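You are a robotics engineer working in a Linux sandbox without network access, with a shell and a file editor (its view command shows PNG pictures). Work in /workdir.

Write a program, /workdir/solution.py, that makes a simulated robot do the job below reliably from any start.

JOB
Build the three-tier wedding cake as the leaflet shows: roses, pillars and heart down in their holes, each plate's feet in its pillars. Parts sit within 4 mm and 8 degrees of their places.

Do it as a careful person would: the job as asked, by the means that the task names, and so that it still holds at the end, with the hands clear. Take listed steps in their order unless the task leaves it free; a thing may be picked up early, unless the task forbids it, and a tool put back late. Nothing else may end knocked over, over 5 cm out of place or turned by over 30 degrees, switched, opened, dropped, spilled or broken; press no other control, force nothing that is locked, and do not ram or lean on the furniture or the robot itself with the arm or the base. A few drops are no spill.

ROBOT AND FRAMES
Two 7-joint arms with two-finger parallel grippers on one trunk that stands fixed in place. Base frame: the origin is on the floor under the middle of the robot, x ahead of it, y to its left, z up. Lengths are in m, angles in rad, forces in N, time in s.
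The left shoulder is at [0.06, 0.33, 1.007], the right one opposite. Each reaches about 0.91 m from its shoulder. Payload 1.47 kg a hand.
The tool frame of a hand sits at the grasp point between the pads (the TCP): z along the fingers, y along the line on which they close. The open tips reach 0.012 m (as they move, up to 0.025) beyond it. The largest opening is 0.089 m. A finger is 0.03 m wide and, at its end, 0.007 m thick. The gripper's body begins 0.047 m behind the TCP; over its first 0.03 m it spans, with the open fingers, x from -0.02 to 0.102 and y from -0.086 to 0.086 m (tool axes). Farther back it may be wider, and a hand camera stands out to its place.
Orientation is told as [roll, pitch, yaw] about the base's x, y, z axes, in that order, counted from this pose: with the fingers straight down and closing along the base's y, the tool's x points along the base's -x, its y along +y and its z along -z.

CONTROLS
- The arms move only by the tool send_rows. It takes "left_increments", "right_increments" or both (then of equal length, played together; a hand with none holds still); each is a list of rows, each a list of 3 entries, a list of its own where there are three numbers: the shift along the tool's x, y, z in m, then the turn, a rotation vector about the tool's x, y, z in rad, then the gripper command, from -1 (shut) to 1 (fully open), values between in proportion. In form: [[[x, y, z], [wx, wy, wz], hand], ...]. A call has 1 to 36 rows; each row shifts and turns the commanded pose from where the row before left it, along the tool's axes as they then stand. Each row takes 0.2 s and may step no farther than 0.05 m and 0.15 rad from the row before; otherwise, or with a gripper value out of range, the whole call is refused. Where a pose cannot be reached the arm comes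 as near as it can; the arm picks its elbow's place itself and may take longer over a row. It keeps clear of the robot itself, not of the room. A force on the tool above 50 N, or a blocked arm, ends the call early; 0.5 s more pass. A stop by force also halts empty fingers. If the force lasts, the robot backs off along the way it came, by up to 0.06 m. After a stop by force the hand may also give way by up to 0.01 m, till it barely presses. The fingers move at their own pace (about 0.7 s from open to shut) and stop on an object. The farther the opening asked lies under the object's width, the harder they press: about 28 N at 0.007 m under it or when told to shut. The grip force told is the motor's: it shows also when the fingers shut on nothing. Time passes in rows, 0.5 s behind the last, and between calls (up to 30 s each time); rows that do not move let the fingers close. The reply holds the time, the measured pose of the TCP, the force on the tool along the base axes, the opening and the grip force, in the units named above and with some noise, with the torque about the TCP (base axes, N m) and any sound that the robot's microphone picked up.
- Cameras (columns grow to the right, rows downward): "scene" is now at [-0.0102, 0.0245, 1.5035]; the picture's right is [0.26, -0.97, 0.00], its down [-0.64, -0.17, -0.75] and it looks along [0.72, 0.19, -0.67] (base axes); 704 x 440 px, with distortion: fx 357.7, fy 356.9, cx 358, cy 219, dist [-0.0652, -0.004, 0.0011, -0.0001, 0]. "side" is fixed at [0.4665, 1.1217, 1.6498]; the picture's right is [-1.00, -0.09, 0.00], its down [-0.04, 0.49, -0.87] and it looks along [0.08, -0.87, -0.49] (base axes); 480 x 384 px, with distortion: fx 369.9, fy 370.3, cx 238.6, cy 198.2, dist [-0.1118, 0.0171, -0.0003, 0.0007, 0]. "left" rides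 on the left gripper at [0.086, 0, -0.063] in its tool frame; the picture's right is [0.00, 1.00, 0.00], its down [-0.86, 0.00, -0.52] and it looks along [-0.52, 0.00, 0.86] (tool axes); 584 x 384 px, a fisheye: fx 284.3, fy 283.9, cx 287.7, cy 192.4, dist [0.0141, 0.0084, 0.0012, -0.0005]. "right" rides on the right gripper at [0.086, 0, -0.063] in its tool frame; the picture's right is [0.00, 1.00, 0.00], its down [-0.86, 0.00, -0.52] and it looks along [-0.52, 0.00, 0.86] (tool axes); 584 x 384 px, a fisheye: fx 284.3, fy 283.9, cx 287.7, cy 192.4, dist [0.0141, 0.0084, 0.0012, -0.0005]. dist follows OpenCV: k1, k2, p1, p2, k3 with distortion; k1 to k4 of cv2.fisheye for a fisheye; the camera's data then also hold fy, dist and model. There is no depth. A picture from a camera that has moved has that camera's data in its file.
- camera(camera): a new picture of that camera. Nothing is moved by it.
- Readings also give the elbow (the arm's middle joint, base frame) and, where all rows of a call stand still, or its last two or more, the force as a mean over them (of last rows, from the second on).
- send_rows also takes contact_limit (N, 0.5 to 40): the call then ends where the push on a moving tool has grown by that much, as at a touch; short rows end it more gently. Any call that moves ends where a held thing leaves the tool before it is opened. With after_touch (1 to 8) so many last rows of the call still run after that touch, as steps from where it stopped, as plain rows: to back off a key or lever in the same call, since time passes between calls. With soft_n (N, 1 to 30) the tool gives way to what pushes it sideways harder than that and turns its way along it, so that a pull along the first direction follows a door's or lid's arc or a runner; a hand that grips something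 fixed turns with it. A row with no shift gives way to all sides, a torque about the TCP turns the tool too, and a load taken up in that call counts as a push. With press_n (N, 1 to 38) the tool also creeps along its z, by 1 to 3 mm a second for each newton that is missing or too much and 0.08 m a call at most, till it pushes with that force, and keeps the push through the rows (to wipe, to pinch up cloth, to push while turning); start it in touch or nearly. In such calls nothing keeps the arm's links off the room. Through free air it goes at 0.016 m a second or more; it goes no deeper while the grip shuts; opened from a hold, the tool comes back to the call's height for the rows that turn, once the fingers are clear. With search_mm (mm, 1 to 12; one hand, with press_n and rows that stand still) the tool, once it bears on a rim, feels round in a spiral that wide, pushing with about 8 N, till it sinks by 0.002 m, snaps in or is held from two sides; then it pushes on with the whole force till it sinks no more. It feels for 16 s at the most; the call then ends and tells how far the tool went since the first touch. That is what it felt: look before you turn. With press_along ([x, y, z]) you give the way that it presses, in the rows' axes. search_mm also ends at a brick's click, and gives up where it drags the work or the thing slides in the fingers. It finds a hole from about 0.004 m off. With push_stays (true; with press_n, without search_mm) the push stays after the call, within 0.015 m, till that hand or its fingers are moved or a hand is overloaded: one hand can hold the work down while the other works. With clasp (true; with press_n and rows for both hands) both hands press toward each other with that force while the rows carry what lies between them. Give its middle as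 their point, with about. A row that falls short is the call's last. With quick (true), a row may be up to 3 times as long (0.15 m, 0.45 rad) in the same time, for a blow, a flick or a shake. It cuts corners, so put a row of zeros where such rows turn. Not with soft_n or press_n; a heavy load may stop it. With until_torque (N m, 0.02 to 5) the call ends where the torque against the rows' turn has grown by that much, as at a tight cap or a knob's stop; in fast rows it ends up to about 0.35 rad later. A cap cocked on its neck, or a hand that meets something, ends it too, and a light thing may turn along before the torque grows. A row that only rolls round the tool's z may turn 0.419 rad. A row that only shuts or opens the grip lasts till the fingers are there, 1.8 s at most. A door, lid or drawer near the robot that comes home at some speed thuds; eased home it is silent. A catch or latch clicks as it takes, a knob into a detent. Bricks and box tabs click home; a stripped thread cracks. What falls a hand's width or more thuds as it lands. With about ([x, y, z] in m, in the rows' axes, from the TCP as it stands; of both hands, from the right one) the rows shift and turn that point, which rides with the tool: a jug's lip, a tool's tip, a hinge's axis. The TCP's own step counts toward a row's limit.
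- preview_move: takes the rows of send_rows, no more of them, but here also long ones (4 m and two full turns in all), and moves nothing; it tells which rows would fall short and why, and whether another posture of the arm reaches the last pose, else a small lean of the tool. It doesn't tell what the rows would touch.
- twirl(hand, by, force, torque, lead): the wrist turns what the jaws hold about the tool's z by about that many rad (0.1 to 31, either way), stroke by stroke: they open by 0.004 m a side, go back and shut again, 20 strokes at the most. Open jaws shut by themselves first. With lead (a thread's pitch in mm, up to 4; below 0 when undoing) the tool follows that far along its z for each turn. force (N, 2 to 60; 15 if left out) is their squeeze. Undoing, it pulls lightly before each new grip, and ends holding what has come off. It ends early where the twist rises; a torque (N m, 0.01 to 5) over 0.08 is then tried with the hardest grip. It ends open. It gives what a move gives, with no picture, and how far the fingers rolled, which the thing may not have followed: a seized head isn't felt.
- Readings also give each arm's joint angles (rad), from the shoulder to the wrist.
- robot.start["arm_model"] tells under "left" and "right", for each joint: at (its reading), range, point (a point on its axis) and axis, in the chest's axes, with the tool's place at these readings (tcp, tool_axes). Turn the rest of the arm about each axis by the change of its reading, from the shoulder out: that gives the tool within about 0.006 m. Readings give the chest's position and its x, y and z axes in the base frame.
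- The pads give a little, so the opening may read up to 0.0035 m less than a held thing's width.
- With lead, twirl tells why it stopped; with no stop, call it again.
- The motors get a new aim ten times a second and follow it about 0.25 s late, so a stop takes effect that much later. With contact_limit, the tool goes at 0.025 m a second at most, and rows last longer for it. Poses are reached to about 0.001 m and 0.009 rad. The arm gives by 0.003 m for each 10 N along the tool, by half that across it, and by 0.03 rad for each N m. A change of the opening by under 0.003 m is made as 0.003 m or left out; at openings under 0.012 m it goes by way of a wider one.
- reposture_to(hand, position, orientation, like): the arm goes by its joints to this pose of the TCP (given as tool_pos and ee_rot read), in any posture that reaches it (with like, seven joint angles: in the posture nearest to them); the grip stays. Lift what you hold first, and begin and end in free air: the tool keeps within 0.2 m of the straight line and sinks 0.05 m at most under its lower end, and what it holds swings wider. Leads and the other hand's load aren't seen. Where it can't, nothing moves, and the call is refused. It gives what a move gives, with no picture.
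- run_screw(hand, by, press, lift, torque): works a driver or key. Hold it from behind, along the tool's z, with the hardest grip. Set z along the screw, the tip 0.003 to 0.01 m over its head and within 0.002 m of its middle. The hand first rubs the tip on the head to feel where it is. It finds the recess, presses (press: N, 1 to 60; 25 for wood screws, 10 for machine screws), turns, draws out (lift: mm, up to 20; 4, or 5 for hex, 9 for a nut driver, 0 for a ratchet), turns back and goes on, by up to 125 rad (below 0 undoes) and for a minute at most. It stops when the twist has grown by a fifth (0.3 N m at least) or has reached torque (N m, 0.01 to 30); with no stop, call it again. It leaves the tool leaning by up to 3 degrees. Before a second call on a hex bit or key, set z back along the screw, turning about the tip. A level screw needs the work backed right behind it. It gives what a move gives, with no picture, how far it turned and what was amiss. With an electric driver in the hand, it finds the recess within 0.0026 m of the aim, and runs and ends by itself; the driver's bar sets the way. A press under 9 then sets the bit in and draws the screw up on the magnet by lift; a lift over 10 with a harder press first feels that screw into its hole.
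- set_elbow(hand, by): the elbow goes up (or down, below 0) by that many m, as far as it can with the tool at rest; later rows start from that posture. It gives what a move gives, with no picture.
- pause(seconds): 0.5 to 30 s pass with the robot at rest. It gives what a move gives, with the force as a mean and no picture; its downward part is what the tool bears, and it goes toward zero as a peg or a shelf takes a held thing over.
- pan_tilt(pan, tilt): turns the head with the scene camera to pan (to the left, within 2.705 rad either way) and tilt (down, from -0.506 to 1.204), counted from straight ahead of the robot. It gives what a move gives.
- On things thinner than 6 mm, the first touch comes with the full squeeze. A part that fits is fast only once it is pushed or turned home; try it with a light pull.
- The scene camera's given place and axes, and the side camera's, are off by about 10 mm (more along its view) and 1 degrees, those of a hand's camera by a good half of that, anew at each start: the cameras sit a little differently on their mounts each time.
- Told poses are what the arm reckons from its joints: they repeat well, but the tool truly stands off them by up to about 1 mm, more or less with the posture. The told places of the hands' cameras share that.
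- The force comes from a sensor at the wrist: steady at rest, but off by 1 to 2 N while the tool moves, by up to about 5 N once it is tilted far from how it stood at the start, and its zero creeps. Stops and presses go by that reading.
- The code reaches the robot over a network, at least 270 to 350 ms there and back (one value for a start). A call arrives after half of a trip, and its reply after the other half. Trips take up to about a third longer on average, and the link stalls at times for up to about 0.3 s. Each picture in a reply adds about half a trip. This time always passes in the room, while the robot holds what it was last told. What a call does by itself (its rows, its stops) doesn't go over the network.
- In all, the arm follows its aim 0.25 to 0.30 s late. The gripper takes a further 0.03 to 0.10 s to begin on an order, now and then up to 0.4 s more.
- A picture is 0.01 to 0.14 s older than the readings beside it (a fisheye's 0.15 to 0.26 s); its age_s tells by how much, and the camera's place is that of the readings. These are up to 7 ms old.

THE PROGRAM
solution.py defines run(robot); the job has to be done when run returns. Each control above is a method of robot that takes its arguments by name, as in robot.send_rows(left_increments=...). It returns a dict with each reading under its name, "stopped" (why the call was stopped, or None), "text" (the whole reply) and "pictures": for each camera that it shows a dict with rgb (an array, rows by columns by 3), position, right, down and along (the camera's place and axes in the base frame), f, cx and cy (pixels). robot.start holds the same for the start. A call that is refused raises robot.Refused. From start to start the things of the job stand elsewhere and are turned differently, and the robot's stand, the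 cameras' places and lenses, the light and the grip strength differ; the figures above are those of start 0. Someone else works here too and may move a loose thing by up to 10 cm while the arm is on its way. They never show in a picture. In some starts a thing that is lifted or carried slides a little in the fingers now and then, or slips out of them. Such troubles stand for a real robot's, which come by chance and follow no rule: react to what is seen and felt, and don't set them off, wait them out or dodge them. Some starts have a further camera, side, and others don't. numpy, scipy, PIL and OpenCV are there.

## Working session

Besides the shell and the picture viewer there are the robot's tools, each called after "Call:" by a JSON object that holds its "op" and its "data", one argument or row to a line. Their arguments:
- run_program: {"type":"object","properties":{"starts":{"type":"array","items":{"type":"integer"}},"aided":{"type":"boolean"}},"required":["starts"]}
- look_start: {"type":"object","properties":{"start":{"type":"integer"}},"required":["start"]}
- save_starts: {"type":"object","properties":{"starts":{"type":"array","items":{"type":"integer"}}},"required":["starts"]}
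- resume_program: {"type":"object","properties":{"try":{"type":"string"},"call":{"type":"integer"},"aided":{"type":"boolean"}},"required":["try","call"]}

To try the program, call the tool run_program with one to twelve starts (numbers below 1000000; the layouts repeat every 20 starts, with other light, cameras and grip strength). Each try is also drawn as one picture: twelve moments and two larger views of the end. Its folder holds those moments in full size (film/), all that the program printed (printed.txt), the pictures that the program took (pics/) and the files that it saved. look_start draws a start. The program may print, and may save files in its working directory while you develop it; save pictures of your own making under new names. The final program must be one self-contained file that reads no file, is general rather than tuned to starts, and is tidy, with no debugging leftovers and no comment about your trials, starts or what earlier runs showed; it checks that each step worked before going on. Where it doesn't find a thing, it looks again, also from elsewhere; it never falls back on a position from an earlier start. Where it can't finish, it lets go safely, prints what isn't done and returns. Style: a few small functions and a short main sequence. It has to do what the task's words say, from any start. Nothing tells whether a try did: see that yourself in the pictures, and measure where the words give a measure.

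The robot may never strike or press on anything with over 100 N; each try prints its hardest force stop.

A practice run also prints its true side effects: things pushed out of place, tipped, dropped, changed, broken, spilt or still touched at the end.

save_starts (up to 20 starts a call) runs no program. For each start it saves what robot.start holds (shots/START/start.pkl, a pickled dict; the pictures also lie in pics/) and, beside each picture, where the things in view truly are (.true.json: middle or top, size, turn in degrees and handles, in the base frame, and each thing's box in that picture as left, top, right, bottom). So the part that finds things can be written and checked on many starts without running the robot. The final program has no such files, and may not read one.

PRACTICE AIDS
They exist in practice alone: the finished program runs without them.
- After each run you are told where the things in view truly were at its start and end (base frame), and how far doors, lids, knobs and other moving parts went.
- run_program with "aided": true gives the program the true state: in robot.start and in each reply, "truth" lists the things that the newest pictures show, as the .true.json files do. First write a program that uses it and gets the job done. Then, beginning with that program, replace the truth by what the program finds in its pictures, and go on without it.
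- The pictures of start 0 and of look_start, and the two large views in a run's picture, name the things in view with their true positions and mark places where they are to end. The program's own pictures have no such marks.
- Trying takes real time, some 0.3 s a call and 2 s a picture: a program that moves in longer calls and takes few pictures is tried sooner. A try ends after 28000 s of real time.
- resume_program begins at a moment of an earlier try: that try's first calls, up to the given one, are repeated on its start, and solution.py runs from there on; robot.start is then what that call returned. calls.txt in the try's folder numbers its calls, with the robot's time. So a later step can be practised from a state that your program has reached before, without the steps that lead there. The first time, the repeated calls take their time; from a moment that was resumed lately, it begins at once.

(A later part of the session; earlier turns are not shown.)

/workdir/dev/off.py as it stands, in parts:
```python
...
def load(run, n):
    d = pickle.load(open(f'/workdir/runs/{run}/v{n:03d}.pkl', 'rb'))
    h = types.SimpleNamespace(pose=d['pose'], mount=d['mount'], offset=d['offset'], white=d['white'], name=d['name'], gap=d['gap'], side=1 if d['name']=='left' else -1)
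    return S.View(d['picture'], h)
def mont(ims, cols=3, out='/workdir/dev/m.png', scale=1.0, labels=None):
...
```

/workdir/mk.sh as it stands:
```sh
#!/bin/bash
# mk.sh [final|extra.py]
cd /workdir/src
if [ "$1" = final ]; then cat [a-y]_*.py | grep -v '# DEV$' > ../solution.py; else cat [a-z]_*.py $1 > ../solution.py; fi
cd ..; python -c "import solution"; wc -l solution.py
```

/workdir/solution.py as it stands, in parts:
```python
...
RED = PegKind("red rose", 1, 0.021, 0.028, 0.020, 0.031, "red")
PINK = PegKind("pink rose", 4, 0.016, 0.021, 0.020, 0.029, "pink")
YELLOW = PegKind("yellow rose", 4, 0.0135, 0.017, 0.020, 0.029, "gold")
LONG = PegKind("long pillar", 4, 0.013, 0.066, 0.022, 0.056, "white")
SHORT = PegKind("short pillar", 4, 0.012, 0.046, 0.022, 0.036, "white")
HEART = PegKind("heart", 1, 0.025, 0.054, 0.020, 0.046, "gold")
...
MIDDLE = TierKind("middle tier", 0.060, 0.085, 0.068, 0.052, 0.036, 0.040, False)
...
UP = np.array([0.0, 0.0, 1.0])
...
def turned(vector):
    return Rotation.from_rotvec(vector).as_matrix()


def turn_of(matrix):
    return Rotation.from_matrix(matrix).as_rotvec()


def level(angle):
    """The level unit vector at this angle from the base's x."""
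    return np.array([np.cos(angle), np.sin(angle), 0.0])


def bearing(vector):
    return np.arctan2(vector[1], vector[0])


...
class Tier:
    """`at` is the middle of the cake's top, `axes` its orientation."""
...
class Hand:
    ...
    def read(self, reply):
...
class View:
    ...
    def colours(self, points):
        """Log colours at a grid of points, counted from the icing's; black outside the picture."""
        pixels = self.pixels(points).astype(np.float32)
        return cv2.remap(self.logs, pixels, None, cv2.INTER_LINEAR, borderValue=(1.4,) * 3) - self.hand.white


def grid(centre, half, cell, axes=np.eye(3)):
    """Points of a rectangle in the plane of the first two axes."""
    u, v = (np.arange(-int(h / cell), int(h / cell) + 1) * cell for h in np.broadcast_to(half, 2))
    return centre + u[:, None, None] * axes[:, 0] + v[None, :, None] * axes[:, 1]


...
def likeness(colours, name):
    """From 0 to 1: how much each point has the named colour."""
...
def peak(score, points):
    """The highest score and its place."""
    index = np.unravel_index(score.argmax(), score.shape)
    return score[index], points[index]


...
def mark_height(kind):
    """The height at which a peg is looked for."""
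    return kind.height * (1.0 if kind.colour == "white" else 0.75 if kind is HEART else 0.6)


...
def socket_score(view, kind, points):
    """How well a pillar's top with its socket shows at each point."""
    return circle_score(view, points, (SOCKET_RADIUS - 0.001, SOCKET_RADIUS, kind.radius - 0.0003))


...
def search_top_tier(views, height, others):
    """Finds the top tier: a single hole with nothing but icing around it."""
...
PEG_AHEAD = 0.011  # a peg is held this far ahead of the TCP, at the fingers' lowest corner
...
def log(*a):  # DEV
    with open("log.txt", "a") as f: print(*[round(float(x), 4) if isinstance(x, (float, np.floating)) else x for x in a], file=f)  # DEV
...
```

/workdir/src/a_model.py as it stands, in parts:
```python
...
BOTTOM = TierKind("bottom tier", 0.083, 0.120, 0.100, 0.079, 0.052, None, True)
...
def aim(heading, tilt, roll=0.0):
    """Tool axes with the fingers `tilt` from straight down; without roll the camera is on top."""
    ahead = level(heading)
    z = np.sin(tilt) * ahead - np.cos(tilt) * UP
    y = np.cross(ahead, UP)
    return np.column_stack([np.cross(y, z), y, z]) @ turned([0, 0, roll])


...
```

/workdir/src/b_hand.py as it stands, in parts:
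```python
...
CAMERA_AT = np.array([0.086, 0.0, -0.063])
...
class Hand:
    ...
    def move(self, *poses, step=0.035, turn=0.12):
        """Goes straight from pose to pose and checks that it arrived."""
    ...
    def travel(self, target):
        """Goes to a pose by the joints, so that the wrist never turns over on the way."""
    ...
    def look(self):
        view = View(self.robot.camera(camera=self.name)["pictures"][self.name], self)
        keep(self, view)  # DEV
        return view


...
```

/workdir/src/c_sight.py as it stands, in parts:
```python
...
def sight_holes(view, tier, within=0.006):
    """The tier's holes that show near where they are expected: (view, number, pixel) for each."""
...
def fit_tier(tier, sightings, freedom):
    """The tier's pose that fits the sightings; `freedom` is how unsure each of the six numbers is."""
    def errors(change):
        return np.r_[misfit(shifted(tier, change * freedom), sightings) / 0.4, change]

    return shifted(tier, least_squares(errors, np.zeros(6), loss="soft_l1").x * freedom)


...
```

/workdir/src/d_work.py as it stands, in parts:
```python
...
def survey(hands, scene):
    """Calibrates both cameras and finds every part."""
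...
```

View /workdir/dev/m.png

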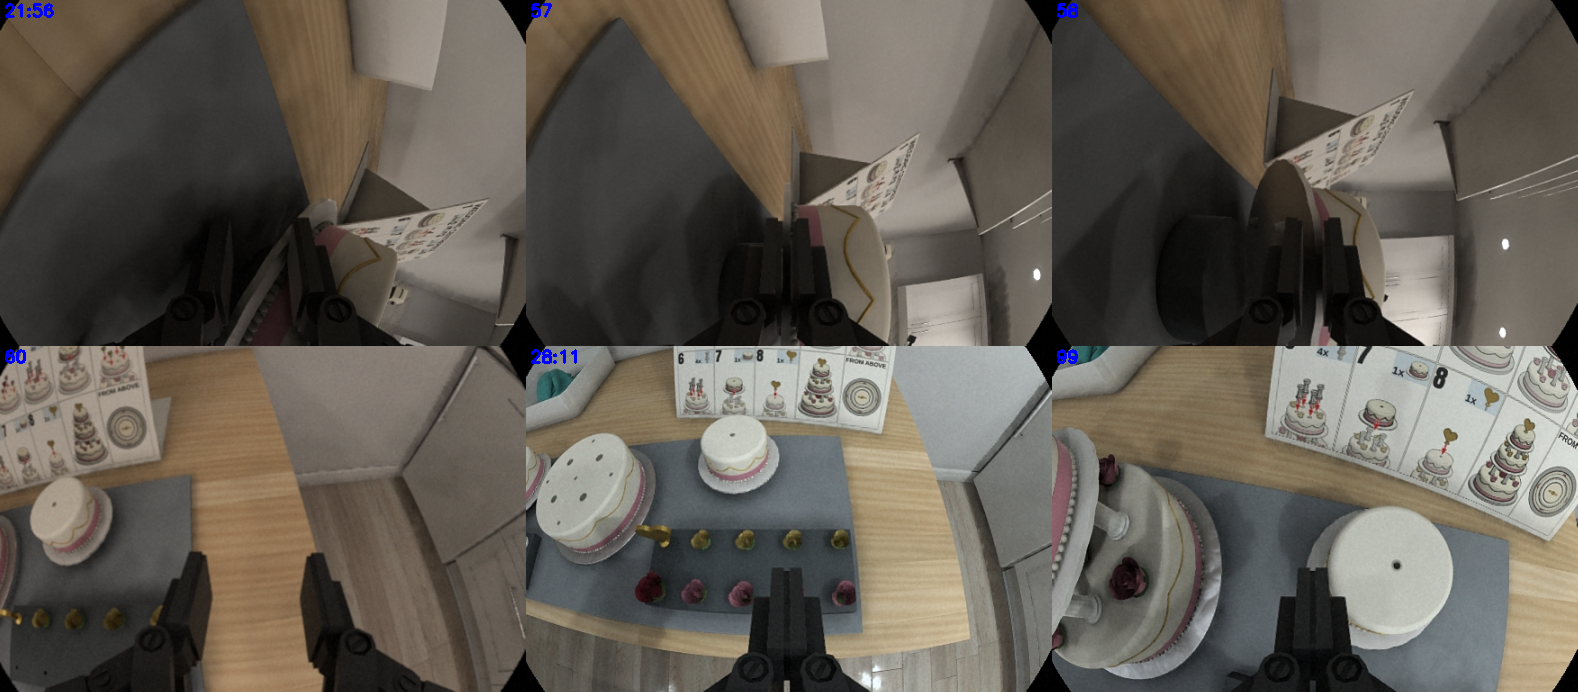

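```bash
cd /workdir; cat > dev/bite.py <<'EOF'
import sys,glob,re,pickle; sys.path.insert(0,'/workdir/dev')
from off import *
from solution import *
num=lambda s:np.array([float(x) for x in s.split()])
for d in sorted(sum([glob.glob('/workdir/runs/%s_start*'%r) for r in sys.argv[1:]],[])):
    L=open(d+'/log.txt').read().split('\n')
    try: i=next(k for k,l in enumerate(L) if l.startswith('=== tier middle'))
    except StopIteration: continue
    j=next((k for k in range(i,len(L)) if L[k].startswith(('sockets','TROUBLE'))),len(L))
    rows=[l for l in L[i:j] if l.startswith('left rows')][-8:]
    F=np.array([num(re.search(r'F \[(.*?)\]',l).group(1)) for l in rows]); gap=[float(re.search(r'gap (\S+)',l).group(1)) for l in rows]
    s=''
    m=[k for k in range(j,len(L)) if L[k].startswith('measured middle')]
    if m:
        at,rv=[num(x) for x in re.findall(r'\[(.*?)\]',L[m[0]])[:2]]
        n=int(next(l for l in L[m[0]:] if 'picture' in l).split()[1])
        place,axes=pickle.load(open(d+'/v%03d.pkl'%n,'rb'))['pose']
        R=turned(np.radians(rv)); c=axes.T@(at-0.058*R[:,2]-place)
        dz=max(0,c[2]-0.024); rC=np.hypot(-c[0]-0.015,dz)
        s='centre in tool %s rC %.1f lean %s'%((c*1e3).round(1),rC*1e3,np.degrees(np.arcsin(axes.T@R[:,2]*[1,0,1]))[[0,2]].round(1))
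    print(d[-11:],'dFz',(F[1:,2]-F[0,2]).round(1),'gap',gap[-1],s)
EOF
python dev/bite.py 024 025; python - <<'EOF'
import sys,pickle; sys.path.insert(0,'/workdir/dev')
from off import *
place,axes=pickle.load(open('/workdir/runs/025_start21/v058.pkl','rb'))['pose']
print(axes.T@(np.array([0.823,0.239,0.8])-place)*1e3)
EOF
```

```text
/024_start3 dFz [ 5.2 -1.8 -2.3 -0.6 -0.5 -0.6 -3.6] gap 0.0041 centre in tool [-75.6  -0.4  61.1] rC 71.0 lean [-0.1  0.9]
/024_start5 dFz [ 4.1 -0.7 -0.4 -0.3 -0.4 -0.3 -2.9] gap 0.0045 centre in tool [-73.9  -2.   65.3] rC 72.0 lean [-0.6  1.4]
025_start20 dFz [ 3.5 -1.8 -2.7 -0.4 -0.4 -0.3 -3.5] gap 0.0041 centre in tool [-77.3  -0.2  59.8] rC 71.9 lean [-0.3  0.6]
025_start21 dFz [ 4.7 -0.3  1.1  0.3  3.1  2.9 -2.4] gap 0.0097 
025_start22 dFz [ 3.8 -0.9  1.5 -0.3  1.4  1.9 -3.2] gap 0.0041 centre in tool [-77.4  -2.3  59.3] rC 71.7 lean [-0.5  0.9]
025_start26 dFz [ 4.2 -0.6  0.3 -0.2  1.9  2.4 -3.1] gap 0.0041 centre in tool [-76.7  -2.4  56.4] rC 69.7 lean [-0.4  0.6]
025_start27 dFz [ 4.5 -0.4  1.   1.   2.8  3.2 -1.7] gap 0.004 centre in tool [-75.4  -1.7  59.5] rC 70.0 lean [-1.1  0.6]
025_start28 dFz [ 4.6 -0.2  0.9  0.1  0.8  0.  -3. ] gap 0.004 centre in tool [-74.5  -2.4  62.8] rC 71.0 lean [-0.5  0.8]
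025_start29 dFz [ 4.3 -0.7  0.2 -0.1  1.9  2.3 -2.9] gap 0.004 centre in tool [-76.9  -1.7  60.3] rC 71.7 lean [-0.6  0.9]
025_start31 dFz [ 4.4 -0.9  1.  -0.7  0.9  1.6 -4.2] gap 0.004 centre in tool [-76.5  -3.4  60.9] rC 71.7 lean [-1.2  0.9]
025_start32 dFz [ 6.2 -1.1  1.4 -0.5  2.6  2.5 -3.5] gap 0.0039 centre in tool [-72.   -1.6  62.3] rC 68.7 lean [-0.3  1.1]
025_start33 dFz [ 3.8 -1.6  0.5 -0.3  1.4  1.4 -4.6] gap 0.0041 centre in tool [-74.5  -3.5  64.1] rC 71.8 lean [-0.3  0.8]
025_start34 dFz [ 4.9 -0.8  1.   0.1  2.6  2.6 -2.9] gap 0.004 centre in tool [-76.9  -3.3  60.1] rC 71.6 lean [-0.7  1.3]
[-81.1536 -13.5194  63.5174]
```

```bash
cd /workdir; cat > dev/off2.py <<'EOF'
import sys,glob,re,numpy as np
num=lambda s:np.array([float(x) for x in s.split()])
np.set_printoptions(precision=1,suppress=True,linewidth=200,floatmode='fixed')
res={}
for d in sorted(sum([glob.glob('/workdir/runs/%s_start*'%r) for r in sys.argv[1:]],[])):
    T=open(d+'/log.txt').read().split('=== ')[1:]
    for k,t in enumerate(T):
        if not t.startswith('peg'): continue
        L=t.split('\n'); pr=[l for l in L if l.startswith('probe')]
        if not pr: continue
        tr=[num(re.search(r'\[(.*?)\]',l).group(1)) for l in L if l.startswith('try')]
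        last=re.findall(r'\[(.*?)\]',pr[-1]); F=num(last[1])
        fin=[l for l in L if l.startswith(('socket ','blob'))]
        rf=[l for l in L if l.startswith('refresh')][0]
        res.setdefault((k,L[0].split()[1]),[]).append((len(tr),tr[-1][:2]+num(last[0])[:2],F[:2],num(re.search(r'\[(.*?)\]',fin[-1]).group(1))[:2] if len(fin)>1 and '[' in fin[-1] else np.zeros(2)*np.nan, int(rf.split()[1]) if 'no' not in rf else 0, num(re.search(r'\[(.*?)\]',rf).group(1))[:2] if 'no' not in rf else np.zeros(2)))
for k,v in sorted(res.items()):
    print(k,'tries',''.join(str(x[0]) for x in v),'off',np.mean([x[1] for x in v],0),'F',np.mean([x[2] for x in v],0),'sd',np.std([x[2] for x in v],0),'seen',np.nanmean([x[3] for x in v],0),np.nanstd([x[3] for x in v],0),'holes',''.join(str(x[4]) for x in v),'refresh',np.mean([x[5] for x in v],0))
EOF
python dev/off2.py 024 025; grep -n -A24 "=== peg long" runs/025_start28/log.txt | sed -n 1,2p; awk '/=== peg long/{n++} n==4' runs/025_start28/log.txt | head -24 | sed -E 's/ +/ /g' | cut -c1-200
```

```text
(0, 'pink') tries 1211111111111 off [ 0.0 -0.3] F [-0.1  0.1] sd [0.3 0.3] seen [-0.2  1.4] [0.4 0.6] holes 5445455454544 refresh [0.0 0.1]
(1, 'pink') tries 1111111111111 off [ 0.0 -0.1] F [-0.1 -0.2] sd [0.2 0.3] seen [-0.5  1.7] [0.4 0.3] holes 6666666656666 refresh [-0.0  0.0]
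(2, 'red') tries 2111111111111 off [-0.0 -0.2] F [-0.1 -0.5] sd [0.4 0.6] seen [-0.2  2.0] [0.3 0.6] holes 5555555555555 refresh [-0.2  0.1]
(3, 'pink') tries 1111111111111 off [-0.0 -0.1] F [-0.0 -0.1] sd [0.4 0.7] seen [-0.4  1.3] [0.4 0.4] holes 6666666666666 refresh [0.0 0.2]
(4, 'pink') tries 1111111111111 off [-0.0 -0.0] F [-0.1 -0.1] sd [0.5 0.4] seen [-1.0  1.2] [0.5 0.5] holes 5555555555555 refresh [0.0 0.1]
(5, 'long') tries 1111112111111 off [ 0.0 -0.2] F [ 0.1 -0.0] sd [0.3 0.5] seen [-0.3 -0.6] [0.3 0.6] holes 2222222222222 refresh [-0.0  0.4]
(6, 'long') tries 1112111211112 off [-0.0 -0.7] F [ 0.0 -0.1] sd [0.3 0.3] seen [-0.3 -1.0] [0.3 1.0] holes 2222222222222 refresh [0.1 0.8]
(7, 'long') tries 1111111111111 off [-0.1 -0.1] F [-0.2 -0.1] sd [0.2 0.3] seen [-0.2 -0.6] [0.4 0.6] holes 2222222222222 refresh [-0.0  0.4]
(8, 'long') tries 1111111211111 off [-0.0 -0.2] F [-0.1  0.0] sd [0.3 0.4] seen [-0.4 -0.6] [0.5 0.6] holes 1111111111111 refresh [0.1 0.3]
(10, 'yellow') tries 111111111111 off [0.0 0.0] F [-0.0  0.0] sd [0.4 0.3] seen [0.1 1.5] [0.4 0.5] holes 445554555555 refresh [-0.0 -0.2]
(11, 'yellow') tries 111111121111 off [ 0.0 -0.2] F [-0.0 -0.2] sd [0.3 0.3] seen [-0.3  1.2] [0.6 0.5] holes 666666655565 refresh [-0.1 -0.0]
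(12, 'yellow') tries 111115111111 off [0.0 0.2] F [-0.1  0.0] sd [0.3 0.2] seen [-0.3  1.6] [0.7 1.1] holes 666666666666 refresh [ 0.2 -0.7]
(13, 'yellow') tries 111111111111 off [0.0 0.0] F [0.0 0.1] sd [0.2 0.3] seen [-0.6  1.0] [0.4 0.4] holes 555555555555 refresh [-0.2 -0.0]
(14, 'short') tries 111111111111 off [0.0 0.0] F [ 0.1 -0.0] sd [0.3 0.2] seen [-0.1 -0.2] [0.5 0.6] holes 222222222222 refresh [-0.3  0.1]
(15, 'short') tries 111111111111 off [-0.0 -0.0] F [ 0.0 -0.0] sd [0.3 0.2] seen [-0.0 -0.2] [0.2 0.4] holes 222222222222 refresh [-0.1  0.4]
(16, 'short') tries 111111111111 off [0.0 0.0] F [-0.0  0.0] sd [0.2 0.2] seen [ 0.1 -0.3] [0.4 0.6] holes 222222222222 refresh [-0.2  0.2]
(17, 'short') tries 111111111111 off [0.0 0.0] F [-0.0 -0.2] sd [0.2 0.4] seen [ 0.4 -0.2] [0.4 0.3] holes 111111111111 refresh [-0.3  0.4]
(19, 'heart') tries 111111111 off [0.0 0.0] F [-0.0  0.1] sd [0.2 0.3] seen [ 0.6 -0.1] [0.5 0.5] holes 111111111 refresh [ 0.7 -0.4]
196:=== peg long pillar [0.6805 0.222  0.7612] -> [0.8129 0.0105 0.8212]
197-plan left [ 57.      2.137 -22.991] 0.2094 0.0
=== peg long pillar [0.679 0.4065 0.7612] -> [0.7391 0.0837 0.8212]
plan left [ 57. 7.0569 -19.9253] 0.0 0.0
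left reposture [0.6854 0.4073 0.8951] err [-0.7954 0.4481 -0.0687] q [-0.12 0.45 -0. 2.28 0. -0.58 0. ] dq 0.0 gap 0.0372 t 317.4 
left rows 1 at [0.6858 0.4064 0.8649] err [-0.3954 -0.4519 -0.2687] q [-0.12 0.53 -0. 2.26 0. -0.65 -0. ] F [ 0.4 -0.1 0.3] gap 0.0372 t 318.6 
 picture 51 left
socket 0.8258 [0.2 1. 0. ]
left rows 6 at [0.6685 0.4061 0.8173] err [ 0.2167 -0.0486 0.1313] q [-0.12 0.65 -0. 2.28 -0. -0.79 0. ] F [0.5 0.1 0.4] gap 0.0372 t 321.1 
left rows 1 at [0.6684 0.4061 0.8175] err [ 0.0083 -0.0243 0.2657] q [-0.12 0.65 -0. 2.28 -0. -0.79 0. ] F [0.4 0. 0.4] gap 0.0244 t 322.4 
 picture 52 left
left rows 4 at [0.668 0.4059 0.8509] err [-0.3917 -0.2243 -0.3343] q [-0.12 0.55 -0. 2.32 -0. -0.72 0. ] F [0.4 0.1 0.3] gap 0.0244 t 324.8 
left reposture [0.6584 0.1133 0.9121] err [-0.033 0.3413 0.5765] q [ 0.35 0.41 0. 2.26 0.02 -0.54 -0.01] dq 0.02 gap 0.0244 t 326.5 
 picture 53 left
refresh 1 [1.0443 1.6298 0.0021] 0.1842 [0. 0.]
left rows 6 at [0.7304 0.0889 0.9046] err [ 0.3985 -0.1428 0.0744] q [ 0.34 0.61 0.01 1.95 0. -0.41 -0.01] F [0.4 0. 0.4] gap 0.0244 t 329.1 
try [ 0. -0. 0.]
left rows 19 at [0.73 0.0886 0.8991] err [-0.0015 -0.4428 22.5744] q [ 0.34 0.62 0.01 1.95 0. -0.42 -0.01] F [0.8 0. 1. ] gap 0.0244 t 331.4 stopped in row 7 (left hand): the force on the tool changed
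probe long pillar [0. 0. 0.] short 21.5744 [0.4 0. 0.6]
left rows 3 at [0.7294 0.0867 0.9045] err [-0.6015 0.6572 -0.0256] q [ 0.35 0.61 0.01 1.95 0.01 -0.41 -0.01] F [0.5 0.1 0.2] gap 0.0244 t 332.9 
try [ 0. -3. 0.]
left rows 19 at [0.7297 0.0863 0.8775] err [-0.3015 0.2572 0.9744] q [ 0.34 0.67 0.01 1.94 0.01 -0.46 -0.01] F [0.5 0.3 0.4] gap 0.0244 t 337.6 
probe long pillar [0. 0. 0.] short -0.0256 [0. 0.2 0.2]
left rows 1 at [0.7297 0.0863 0.8775] err [-0.3015 0.2572 0.9744] q [ 0.34 0.67 0.01 1.94 0.01 -0.46 -0.01] F [0.6 0.3 0.4] gap 0.0372 t 338.8 
left rows 7 at [0.747 0.083 0.9258] err [0.3031 0.578 0.6292] q [ 0.34 0.6 0.01 1.87 0. -0.33 -0.02] F [0.7 0.1 0.7] gap 0.0372 t 341.1 
 picture 54 left
```

```bash
cd /workdir; awk '/=== peg yellow/{n++} n==3' runs/025_start27/log.txt | grep -E "picture|blob|refresh|try|reposture" | sed -E 's/ +/ /g' | cut -c1-170; for s in 20 22 26 27 28 29 31 32 33 34; do awk '/=== peg yellow/{n++} n==3' runs/025_start$s/log.txt | grep -E "refresh"| sed -E 's/ +/ /g' | cut -c1-120; done
```

```text
right reposture [ 0.6552 -0.2984 0.9519] err [-0.2137 -0.5186 0.2819] q [ 0.06 0.21 -0.01 2.42 -0.01 -0.49 0.01] dq 0.01 gap 0.0376 t 471.7 
 picture 75 right
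blob yellow rose 0.7887 [-2.2281 0.4467 -0. ]
 picture 76 right
right reposture [ 0.7061 -0.0366 1.0086] err [ 0.5556 -0.0899 -0.347 ] q [ 0.44 0.38 0. 1.94 0.09 -0.17 -0.08] dq 0.09 gap 0.0264 t 481.3 
 picture 77 right
refresh 6 [ 0.5126 -1.9972 -1.1094] 1.4485 [-0.3 0.1 0.4 -0.1 0. -0.1 -0.3 -0. -0. 0. 0.3 -0. ]
try [ 0. -0. 0.]
try [ 0. -3. 0.]
try [ 2.5981 -1.5 0. ]
try [2.5981 1.5 0. ]
try [0. 3. 0.]
 picture 78 right
blob yellow rose 0.7725 [-0.2483 4.6419 0. ]
refresh 6 [ 0.1295 -1.0673 -0.8753] -0.3038 [-0.1 0.2 0.1 0.1 -0. -0.3 -0.2 -0. 0. -0. 0.1 -0.2]
refresh 6 [-0.0135 0.355 -1.3072] 1.7425 [-0.2 0.2 0.2 0. -0. -0.2 -0.1 0.1 -0. -0. 0.1 -0.2]
refresh 6 [ 0.4857 -1.3387 -1.1575] 0.7466 [-0.1 0.2 0.2 0.1 -0.1 -0.2 -0.2 -0.1 -0. 0. 0.1 -0.1]
refresh 6 [ 0.5126 -1.9972 -1.1094] 1.4485 [-0.3 0.1 0.4 -0.1 0. -0.1 -0.3 -0. -0. 0. 0.3 -0. ]
refresh 6 [ 0.3748 -0.01 -0.5137] 0.3532 [-0.1 0.2 0.1 0.2 -0.1 -0.3 -0.1 -0.1 -0.1 -0.1 0.1 -0.1]
refresh 6 [-1.0234 -0.6754 -1.1657] -1.3889 [-0.1 0.2 0.2 -0. -0.1 -0.3 -0.1 -0. -0.1 0. 0.2 -0.1]
refresh 6 [ 0.1843 0.3133 -1.2913] -0.1247 [-0.3 0.1 0.2 0.1 -0.1 -0.1 -0.2 -0.1 0. -0.1 0.2 0. ]
refresh 6 [ 0.3458 -0.6256 -0.3053] -1.8101 [ 0. 0.1 0. 0.1 -0.1 -0.2 -0. -0. -0.1 0. 0.1 -0.2]
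refresh 6 [ 0.1795 -0.1221 -0.4172] 1.1223 [-0. 0.2 0.1 0.1 -0. -0.2 -0. 0. -0.1 -0. 0.1 -0.2]
refresh 6 [ 0.4036 -1.9231 -0.6227] -2.6693 [-0.1 0.2 0.2 -0. -0.1 -0.2 -0.2 -0. -0.1 -0. 0.2 -0.1]
```

```bash
cd /workdir; cat > src/x5.py <<'EOF'
def build(hands, scene):
    survey(hands, scene)
    tier, hand = scene.tiers[BOTTOM], hands[1]
    for k in range(6):
        hand.travel((np.array([0.66, -0.3, 0.88]), aim(0.05, radians(57))))
        target = (np.array([0.70, -0.03 + 0.004 * k, 0.885]), aim(0.44, radians(57)))
        hand.travel(target) if k < 4 else hand.move(target)
        for j in range(3):
            v = hand.look()
            f = fit_tier(tier, sight_holes(v, tier), np.array([0.005, 0.005, 0.0005, 1e-4, 1e-4, 0.01]))
            cam = hand.place + hand.axes @ CAMERA_AT
            log("X", k, j, ((f.at - tier.at) * 1e3).round(2), "cam", ((v.picture["position"] + hand.offset - cam) * 1e3).round(2), v.picture.get("age_s"))
            if j == 1: hand.read(hand.robot.pause(seconds=1.0))
EOF
./mk.sh x5.py
```

```text
1120 solution.py
```

Call:
{"op": "run_program", "data": {
  "starts": [27]
}}

```text
start 27: the program ran to its end; ended at 130 s after 82 calls; force stops 0; side effects: none; picture: runs/026_start27/film.png
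truly, at the start (base frame, m): bottom cake tier middle [0.783, 0.051, 0.779], turned -89.0 degrees; pink sugar rose middle [0.64, -0.357, 0.762], turned -89.0 degrees; pink sugar rose middle [0.639, -0.297, 0.762], turned -89.0 degrees; pink sugar rose middle [0.638, -0.237, 0.762], turned -89.0 degrees; pink sugar rose middle [0.637, -0.177, 0.762], turned -89.0 degrees; large red sugar rose middle [0.636, -0.117, 0.765], turned -89.0 degrees; long pillar middle [0.684, 0.224, 0.783], turned -89.0 degrees; long pillar middle [0.683, 0.286, 0.783], turned -89.0 degrees; long pillar middle [0.682, 0.348, 0.783], turned -89.0 degrees; long pillar middle [0.681, 0.41, 0.783], turned -89.0 degrees; middle cake tier middle [0.822, 0.316, 0.79], turned -89.0 degrees; small yellow sugar rose middle [0.71, -0.356, 0.76], turned -89.0 degrees; small yellow sugar rose middle [0.709, -0.296, 0.76], turned -89.0 degrees; small yellow sugar rose middle [0.708, -0.236, 0.76], turned -89.0 degrees; small yellow sugar rose middle [0.707, -0.176, 0.76], turned -89.0 degrees; short pillar middle [0.619, 0.222, 0.773], turned -89.0 degrees
truly, at the end (base frame, m): bottom cake tier middle [0.783, 0.051, 0.779], turned -89.0 degrees; pink sugar rose middle [0.64, -0.357, 0.762], turned -89.0 degrees; pink sugar rose middle [0.639, -0.297, 0.762], turned -89.0 degrees; pink sugar rose middle [0.638, -0.237, 0.762], turned -89.0 degrees; pink sugar rose middle [0.637, -0.177, 0.762], turned -89.0 degrees; large red sugar rose middle [0.636, -0.117, 0.765], turned -89.0 degrees; long pillar middle [0.684, 0.224, 0.783], turned -89.0 degrees; long pillar middle [0.683, 0.286, 0.783], turned -89.0 degrees; long pillar middle [0.682, 0.348, 0.783], turned -89.0 degrees; long pillar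 middle [0.681, 0.41, 0.783], turned -89.0 degrees; middle cake tier middle [0.822, 0.316, 0.79], turned -89.0 degrees; small yellow sugar rose middle [0.71, -0.356, 0.76], turned -89.0 degrees; small yellow sugar rose middle [0.709, -0.296, 0.76], turned -89.0 degrees; small yellow sugar rose middle [0.708, -0.236, 0.76], turned -89.0 degrees; small yellow sugar rose middle [0.707, -0.176, 0.76], turned -89.0 degrees; short pillar middle [0.619, 0.222, 0.773], turned -89.0 degrees
The cake is built.
```

```bash
cd /workdir; grep "^X" runs/026_start27/log.txt
```

```text
X 0 0 [ 0.58 -0.26 -0.04] cam [1.06 0.67 1.14] 0.168
X 0 1 [ 0.33 -0.08 -0.14] cam [1.06 0.47 1.24] 0.192
X 0 2 [ 0.33 -0.07 -0.14] cam [ 1.25 -0.03  0.35] 0.173
X 1 0 [ 0.31  0.08 -0.15] cam [ 2.15 -1.75  0.36] 0.197
X 1 1 [ 0.35  0.06 -0.17] cam [ 2.25 -1.85  0.36] 0.174
X 1 2 [ 0.25 -0.02 -0.11] cam [ 1.25 -0.15  0.46] 0.193
X 2 0 [-0.03 -0.37 -0.34] cam [ 0.27 -0.98 -0.25] 0.184
X 2 1 [ 0.12 -0.09  0.01] cam [ 0.27 -0.88  0.25] 0.177
X 2 2 [ 0.1  -0.11 -0.1 ] cam [ 0.8  -0.02  0.45] 0.175
X 3 0 [0.13 0.19 0.05] cam [ 1.11 -1.34  0.28] 0.179
X 3 1 [ 0.24 -0.13 -0.09] cam [ 1.51 -1.74  0.28] 0.166
X 3 2 [ 0.16 -0.12 -0.05] cam [ 1.01 -0.05  0.48] 0.185
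X 4 0 [ 0.14 -0.23 -0.04] cam [ 1.14 -0.38  0.47] 0.193
X 4 1 [ 0.13 -0.27 -0.03] cam [ 1.14 -0.38  0.67] 0.194
X 4 2 [ 0.12 -0.27 -0.03] cam [ 1.04 -0.28  0.57] 0.169
X 5 0 [ 0.25 -0.03  0.04] cam [ 1.08 -0.27  0.94] 0.194
X 5 1 [ 0.18 -0.04 -0.03] cam [ 1.08 -0.27  0.94] 0.171
X 5 2 [ 0.19 -0.02  0.01] cam [ 0.98 -0.27  0.74] 0.166
```

```bash
cd /workdir; ./mk.sh; cat > dev/t.py <<'EOF'
import sys,re; sys.path.insert(0,'/workdir/dev')
from off import *
from solution import *
np.set_printoptions(precision=1,suppress=True,linewidth=200)
for run,c,ns in (('025_start27',[0.783,0.052,0.947],(69,70,73,74,77,78,81,82)),('025_start34',[0.784,0.044,0.947],(69,70,73,74,77,78,81,82))):
  for n in ns:
    v=load(run,n); t=Tier(MIDDLE,c,0.02 if '27' in run else -0.045); s=sight_holes(v,t)
    if not s: continue
    f=fit_tier(t,s,np.array([0.005, 0.005, 0.0005, 1e-4, 1e-4, 0.01]))
    cam=v.tool[0]+v.tool[1]@CAMERA_AT
    print(run,n,len(s),(f.at-t.at)*1e3,'cam',(v.picture['position']+v.hand.offset-cam)*1e3, np.degrees(turn_of(v.tool[1].T@v.told@np.array([[0,1,0],[-.856,0,-.517],[-.517,0,.856]])))*10, v.picture['age_s'])
EOF
python dev/t.py
```

```text
1107 solution.py
025_start27 69 4 [ 0.5 -1.2 -0.3] cam [1.3 0.3 0.8] [-0.1  1.1  1. ] 0.184
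025_start27 70 1 [ 1.  -0.6 -0. ] cam [ 1.  -0.7  1.1] [-0.8  2.3  0.8] 0.184
025_start27 73 6 [-0.2 -0.8 -0.7] cam [ 0.7 -0.3  0.3] [0.1 1.6 0.9] 0.173
025_start27 74 1 [ 0.4 -0.8  0. ] cam [1.  0.1 0.7] [-0.4  2.1  0.8] 0.173
025_start27 77 6 [ 0.6 -2.8 -0.6] cam [ 0.4 -0.3  1. ] [1.2 1.4 0.6] 0.198
025_start27 78 3 [ 0.2 -0.1 -0.5] cam [ 0.8 -0.3  0.9] [-0.1  1.9  1. ] 0.177
025_start27 81 5 [-0.3 -0.1 -0.2] cam [ 1.4 -0.7 -0. ] [1.9 2.8 1.1] 0.189
025_start27 82 3 [-0.2  0.1 -0.3] cam [ 0.8 -0.3  0.8] [0.6 1.5 1. ] 0.169
025_start34 69 5 [ 0.  -0.7 -0.4] cam [ 0.7  0.9 -0.1] [ 0.2  0.5 -0.2] 0.235
025_start34 73 5 [-0.4 -0.4 -0.4] cam [0.3 1.2 0.5] [-0.3 -0.6  0.1] 0.237
025_start34 77 6 [ 0.2 -2.1 -0.3] cam [-0.2  0.6  0.7] [-0.3 -0.   0.2] 0.237
025_start34 78 3 [ 0.2 -1.6 -0.4] cam [0.5 1.  0.5] [-0.6 -0.1  0. ] 0.242
025_start34 81 5 [ 0.7 -2.7 -0.3] cam [-0.1  1.5  0.3] [ 1.3 -0.2 -0.3] 0.241
025_start34 82 3 [ 0.4 -1.3 -0.2] cam [0.1 0.8 0.8] [-0.4  1.   0.2] 0.213
```

```bash
cd /workdir; cat > dev/slide.py <<'EOF'
import sys,glob,re; sys.path.insert(0,'/workdir/dev')
from off import *
from solution import *
ims=[];lab=[]
for d in sorted(sum([glob.glob('/workdir/runs/%s_start*'%r) for r in sys.argv[1:]],[])):
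    run=d.split('/')[-1]; out=[]
    for k,t in enumerate(open(d+'/log.txt').read().split('=== ')[1:]):
        if not t.startswith('peg'): continue
        ns=[int(x) for x in re.findall(r'picture (\d+)',t)]
        if len(ns)<4: continue
        a,b=[load(run,n) for n in ns[1:3]]
        kind={k.name.split()[0]:k for k in (RED,PINK,YELLOW,LONG,SHORT,HEART)}[t.split()[1]]
        pos=[]
        for v in (a,b):
            place,axes=v.tool; seat=place-kind.grip*UP+PEG_AHEAD*level(bearing(axes[:,2])); h=level(bearing(axes[:,2]))
            pts=grid(seat+mark_height(kind)*UP,(0.03,kind.radius*0.6),0.0002,np.c_[h,np.cross(UP,h),UP])
            if kind.colour=='white':
                pts=grid(seat+mark_height(kind)*UP,0.025,0.0002); val,p=peak(socket_score(v,kind,pts),pts); pos.append((p-seat)@h)
            else:
                m=likeness(v.colours(pts),'gold' if kind.colour=='gold' else 'petal')>0.5
                pos.append(((pts[m]-seat)@h).mean() if m.any() else np.nan)
        s=(pos[1]-pos[0])*1e3; out.append('%s%.1f'%(kind.name[0],s) if abs(s)>0.7 or s!=s else '.')
        if abs(s)>1.2:
            for v in (a,b): ims.append(v.picture['rgb'][150:330,210:370]); lab.append(run[-2:]+':%d'%k)
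    print(run,' '.join(out))
if ims: mont(ims[:30],10,labels=lab)
EOF
python dev/slide.py 024 025
```

```text
024_start3 p0.9 p1.2 r0.9 p0.7 p1.2 . . . . . y1.4 . y0.7 . . . .
024_start5 . . . . p2.0 . . . . . y1.1 . . . . . .
025_start20 p1.2 p0.8 . . p1.4 . . . . y1.0 y1.7 . y-1.0 . . . . .
025_start21 . p1.0 . . p1.2 . . l-1.7 .
025_start22 p0.7 . r0.8 . p2.2 . . l-0.8 . y0.9 y1.5 . . . . . s-0.9 .
025_start26 p0.9 p1.4 . . p1.2 . . . . . . . . . . . . h0.7
025_start27 . . . . p1.7 . . . . y0.8 . . . . . . . .
025_start28 . . . . p0.9 . . . l0.7 y0.8 . . . . . s1.5 .
025_start29 . p0.8 . p1.0 p1.7 . . . . . y1.4 . y-0.8 . s-0.8 . . .
025_start30 
025_start31 . . r-0.8 . p1.3 l-1.4 l-0.9 . . . y0.9 . . . . . . .
025_start32 p1.3 p1.1 r0.7 . p2.1 . l-1.0 l1.1 . . y1.5 . . . . . s0.9 h1.3
025_start33 . . . . p0.9 . . . . . . . . . . . s0.7 .
025_start34 . . r1.0 . p1.5 . . . . y0.8 y1.9 . y0.8 . . . . .
```

View /workdir/dev/m.png

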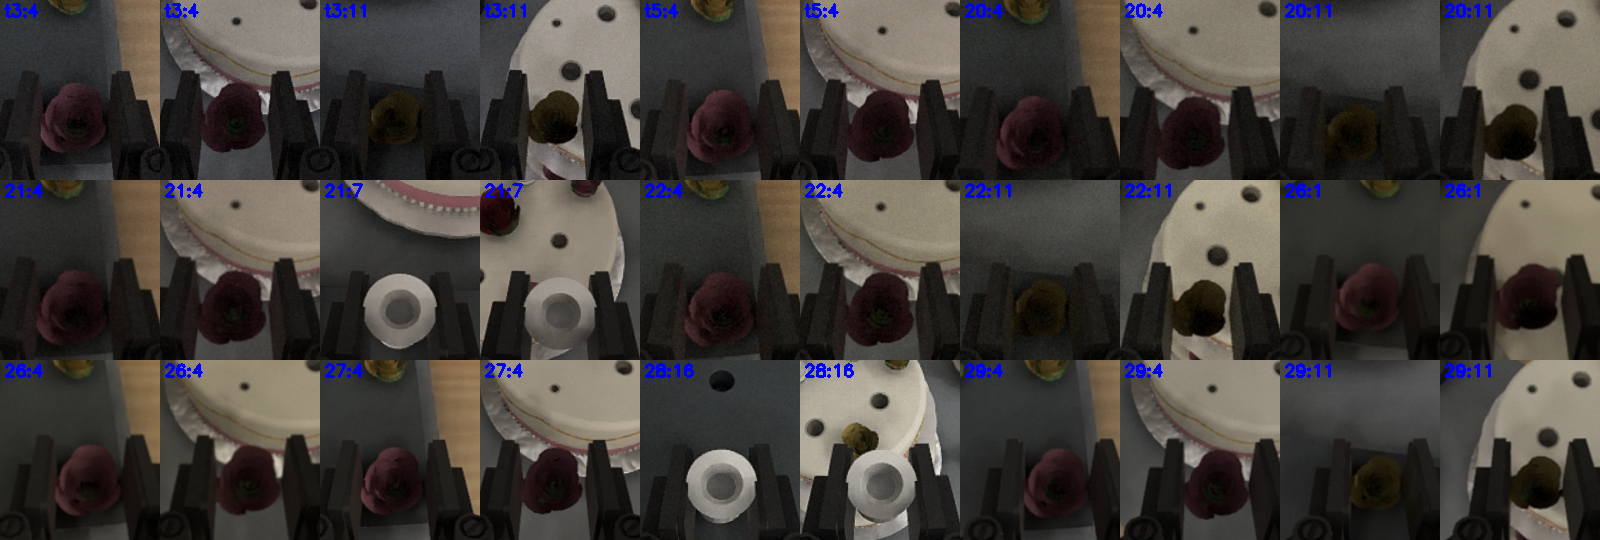

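```bash
cd /workdir; cat > dev/t.py <<'EOF'
import sys,re,glob,pickle; sys.path.insert(0,'/workdir/dev')
from off import *
from solution import *
np.set_printoptions(precision=2,suppress=True,linewidth=200)
P=[]
for n in range(20):
    s=pickle.load(open(f'/workdir/shots/{n}/start.pkl','rb'))
    for h in ('left','right'): P.append(np.r_[np.array(s[h+'_tool_pos'])*[1,1 if h=='left' else -1,1],s[h+'_ee_rot'],np.array(s[h+'_joint angles'])])
    if n<20: print(n,P[-2][:3],P[-2][-1],P[-1][:3],P[-1][-1],end=' | ' if n%2==0 else '\n')
P=np.array(P); print(P.min(0)); print(P.max(0))
for run in ('025_start21','025_start28','025_start20'):
    for n in (1,2,3,10,11,12):
        v=load(run,n); v.hand.white=load(run,30 if n<5 else 20).hand.white if 0 else load(run,55 if n<5 else 20).hand.white; v.hand.mount=load(run,55 if n<5 else 20).hand.mount
        p=search_top_tier([v],0.8195,[])
        print(run,n,p if p is None else (p*1e3).round(0),end='; ')
    print()
EOF
python dev/t.py
```

```text
0 [0.34 0.61 1.05] 2.318 [0.43 0.16 1.05] -2.433 | 1 [0.43 0.17 1.02] -2.674 [0.35 0.6  1.03] 2.361
2 [0.34 0.61 1.05] 2.328 [0.45 0.67 1.03] 2.379 | 3 [0.41 0.22 1.05] -2.728 [0.41 0.22 1.06] -2.421
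4 [0.43 0.16 1.04] -2.662 [0.44 0.68 0.99] 2.372 | 5 [0.35 0.61 1.03] 2.347 [0.43 0.17 1.05] -2.428
6 [0.44 0.68 0.99] 2.353 [0.44 0.16 1.05] -2.454 | 7 [0.4  0.22 1.1 ] -2.74 [0.45 0.67 1.06] 2.365
8 [0.35 0.61 1.06] 2.33 [0.35 0.17 1.1 ] -2.402 | 9 [0.44 0.68 0.99] 2.356 [0.35 0.18 1.11] -2.412
10 [0.34 0.61 1.12] 2.402 [0.45 0.67 1.02] 2.403 | 11 [0.42 0.18 1.07] -2.691 [0.45 0.67 1.06] 2.4
12 [0.41 0.21 1.05] -2.714 [0.44 0.15 1.05] -2.468 | 13 [0.35 0.6  1.03] 2.358 [0.41 0.21 1.07] -2.429
14 [0.35 0.61 1.04] 2.386 [0.44 0.14 1.06] -2.484 | 15 [0.41 0.22 1.09] -2.73 [0.43 0.16 1.05] -2.431
16 [0.35 0.61 1.04] 2.339 [0.43 0.18 1.08] -2.438 | 17 [0.35 0.6  1.03] 2.356 [0.44 0.68 0.99] 2.342
18 [0.46 0.23 1.03] -2.63 [0.44 0.68 1.01] 2.398 | 19 [0.37 0.12 1.09] -2.421 [0.41 0.21 1.04] -2.409
[ 0.34  0.12  0.99 -0.   -0.   -0.   -0.95 -0.62 -0.91  1.62 -0.44  1.19 -2.74]
[0.46 0.68 1.12 0.   0.   0.01 1.5  0.15 0.15 2.19 0.08 1.57 2.4 ]
025_start21 1 [776.  27. 820.]; 025_start21 2 [777.  28. 819.]; 025_start21 3 [697.  30. 820.]; 025_start21 10 [ 832. -229.  819.]; 025_start21 11 [776. -45. 819.]; 025_start21 12 [699.  35. 819.]; 
025_start28 1 [777.  44. 819.]; 025_start28 2 [698.  45. 820.]; 025_start28 3 [698.  46. 819.]; 025_start28 10 [776. -30. 819.]; 025_start28 11 [777.  49. 819.]; 025_start28 12 [777.  48. 819.]; 
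025_start20 1 [780.  51. 820.]; 025_start20 2 [701.  51. 820.]; 025_start20 3 [701.  55. 820.]; 025_start20 10 [778. -19. 819.]; 025_start20 11 [779. -20. 819.]; 025_start20 12 [779.  60. 819.]; 
```

```bash
cd /workdir; sed -n 1,85p src/x4.py | grep -n -A16 -i "back" | head -40
```

```text
(no output)
```

```bash
cd /workdir; sed -n 22,85p src/x4.py | cut -c1-190
```

```text
    Rim.GAP = (0.0065 + d * np.sin(Rim.STEEP)) / np.cos(Rim.STEEP) + (under - 0.001) * 1.2
    rim, slowly = Rim(hand, Tier(MIDDLE, np.r_[c[:2], 0.823], 0)), dict(step=0.004, turn=0.04)
    outside = rim.pose(rim.GAP, rim.STEEP, shift=-0.027 * rim.beside - under * UP)
    hand.opening = rim.GAP
    hand.move((outside[0] + 0.1 * UP, outside[1]))
    hand.raise_elbow()
    hand.move(outside, step=0.015)
    out = []
    def mark(label): out.append(label + " " + truth(hand)[2] + " F%.0f,%.0f" % tuple(hand.force[1:] - zero[1:]))
    zero = hand.force
    hand.move(rim.pose(rim.GAP, rim.STEEP, shift=-under * UP), step=0.003)
    hand.set_gap(0.0)
    hand.move(rim.pose(PLATE_THICKNESS, lift=0.026), **slowly)
    mark("tip")
    full = rim.span
    def lean(gap, span, lift, pitch=0.0, swing=0.0, push=0.0, below=0.0):
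        rim.span = span
        down = np.cos(np.arcsin(lift / span)) * rim.inward - lift / span * UP
        pose = rim.pose(gap, radians(pitch), lift, radians(swing), 0.0, (full - span) * rim.inward + push * down - below * UP)
        rim.span = full
        return pose
    span = 0.170 - 0.025 / np.sin(radians(tau)); lift = span * np.sin(radians(tau))
    hand.move(lean(0.004, (span + full) / 2, 0.026), lean(0.004, span, lift), **slowly)
    mark("lean")
    hand.opening = opening
    hand.move(lean(opening, span, lift, pitch, below=below), step=0.002, turn=0.03)
    mark("open")
    hand.move(*[lean(opening, span, lift, pitch, swing * k, push * k, below) for k in (0.33, 0.67, 1)], step=0.002, turn=0.025)
    mark("in")
    hand.opening = 0.0
    hand.move(lean(0.004, span, lift, 0, swing, push))
    hand.set_gap(0.0)
    shift = (full - span + push) * rim.inward
    place, axes = rim.pose(PLATE_THICKNESS, swing=radians(swing), shift=shift)
    hand.move((place + 0.05 * UP, axes), **slowly)
    mark("LIFT")
    c, t, s = truth(hand)
    note("  ", " | ".join(out))
    home = (HOME - c) * [1, 1, 0] - 0.003 * rim.inward
    hand.move((place + 0.05 * UP + home, axes), step=0.004)
    shift = shift + home
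    hand.move(rim.pose(PLATE_THICKNESS, 0, 0.026, radians(swing), shift=shift), **slowly)
    hand.opening = rim.GAP
    hand.move(rim.pose(rim.GAP, radians(3), 0.024, radians(swing), shift=shift), rim.pose(rim.GAP, radians(34), 0.0, radians(swing), shift=shift), step=0.004, turn=0.05)
    hand.move((hand.goal[0] - 0.03 * rim.inward, hand.goal[1]), step=0.006)
    hand.move(hand.raised(0.1))

LIST = [dict(tau=16.5), dict(tau=16.5, swing=10, push=0.006), dict(tau=17.5), dict(tau=15.5, pitch=5, swing=20, push=0.002), dict(tau=16.5, swing=20, push=0.004, below=0.003, pitch=4), dict(

def run(robot):
    global HOME
    n = int(re.search(r"start(\d+)", os.getcwd()).group(1))
    if "arm_model" not in robot.start:
        robot.start["arm_model"] = pickle.load(open(f"/workdir/shots/{n}/start.pkl", "rb"))["arm_model"]
    scene = Scene(); scene.mat = 0.738
    hand = Hand(robot, "left", scene)
    hand.opening = 0.0
    hand.move(hand.raised(0.04), (np.array([0.66, 0.40, 0.97]), aim(0.0, radians(57))))
    HOME = truth(hand)[0]
    try:
        for v in LIST:
            note(v); attempt(hand, **v)
    except Trouble as e:
        note("TROUBLE", e)
```

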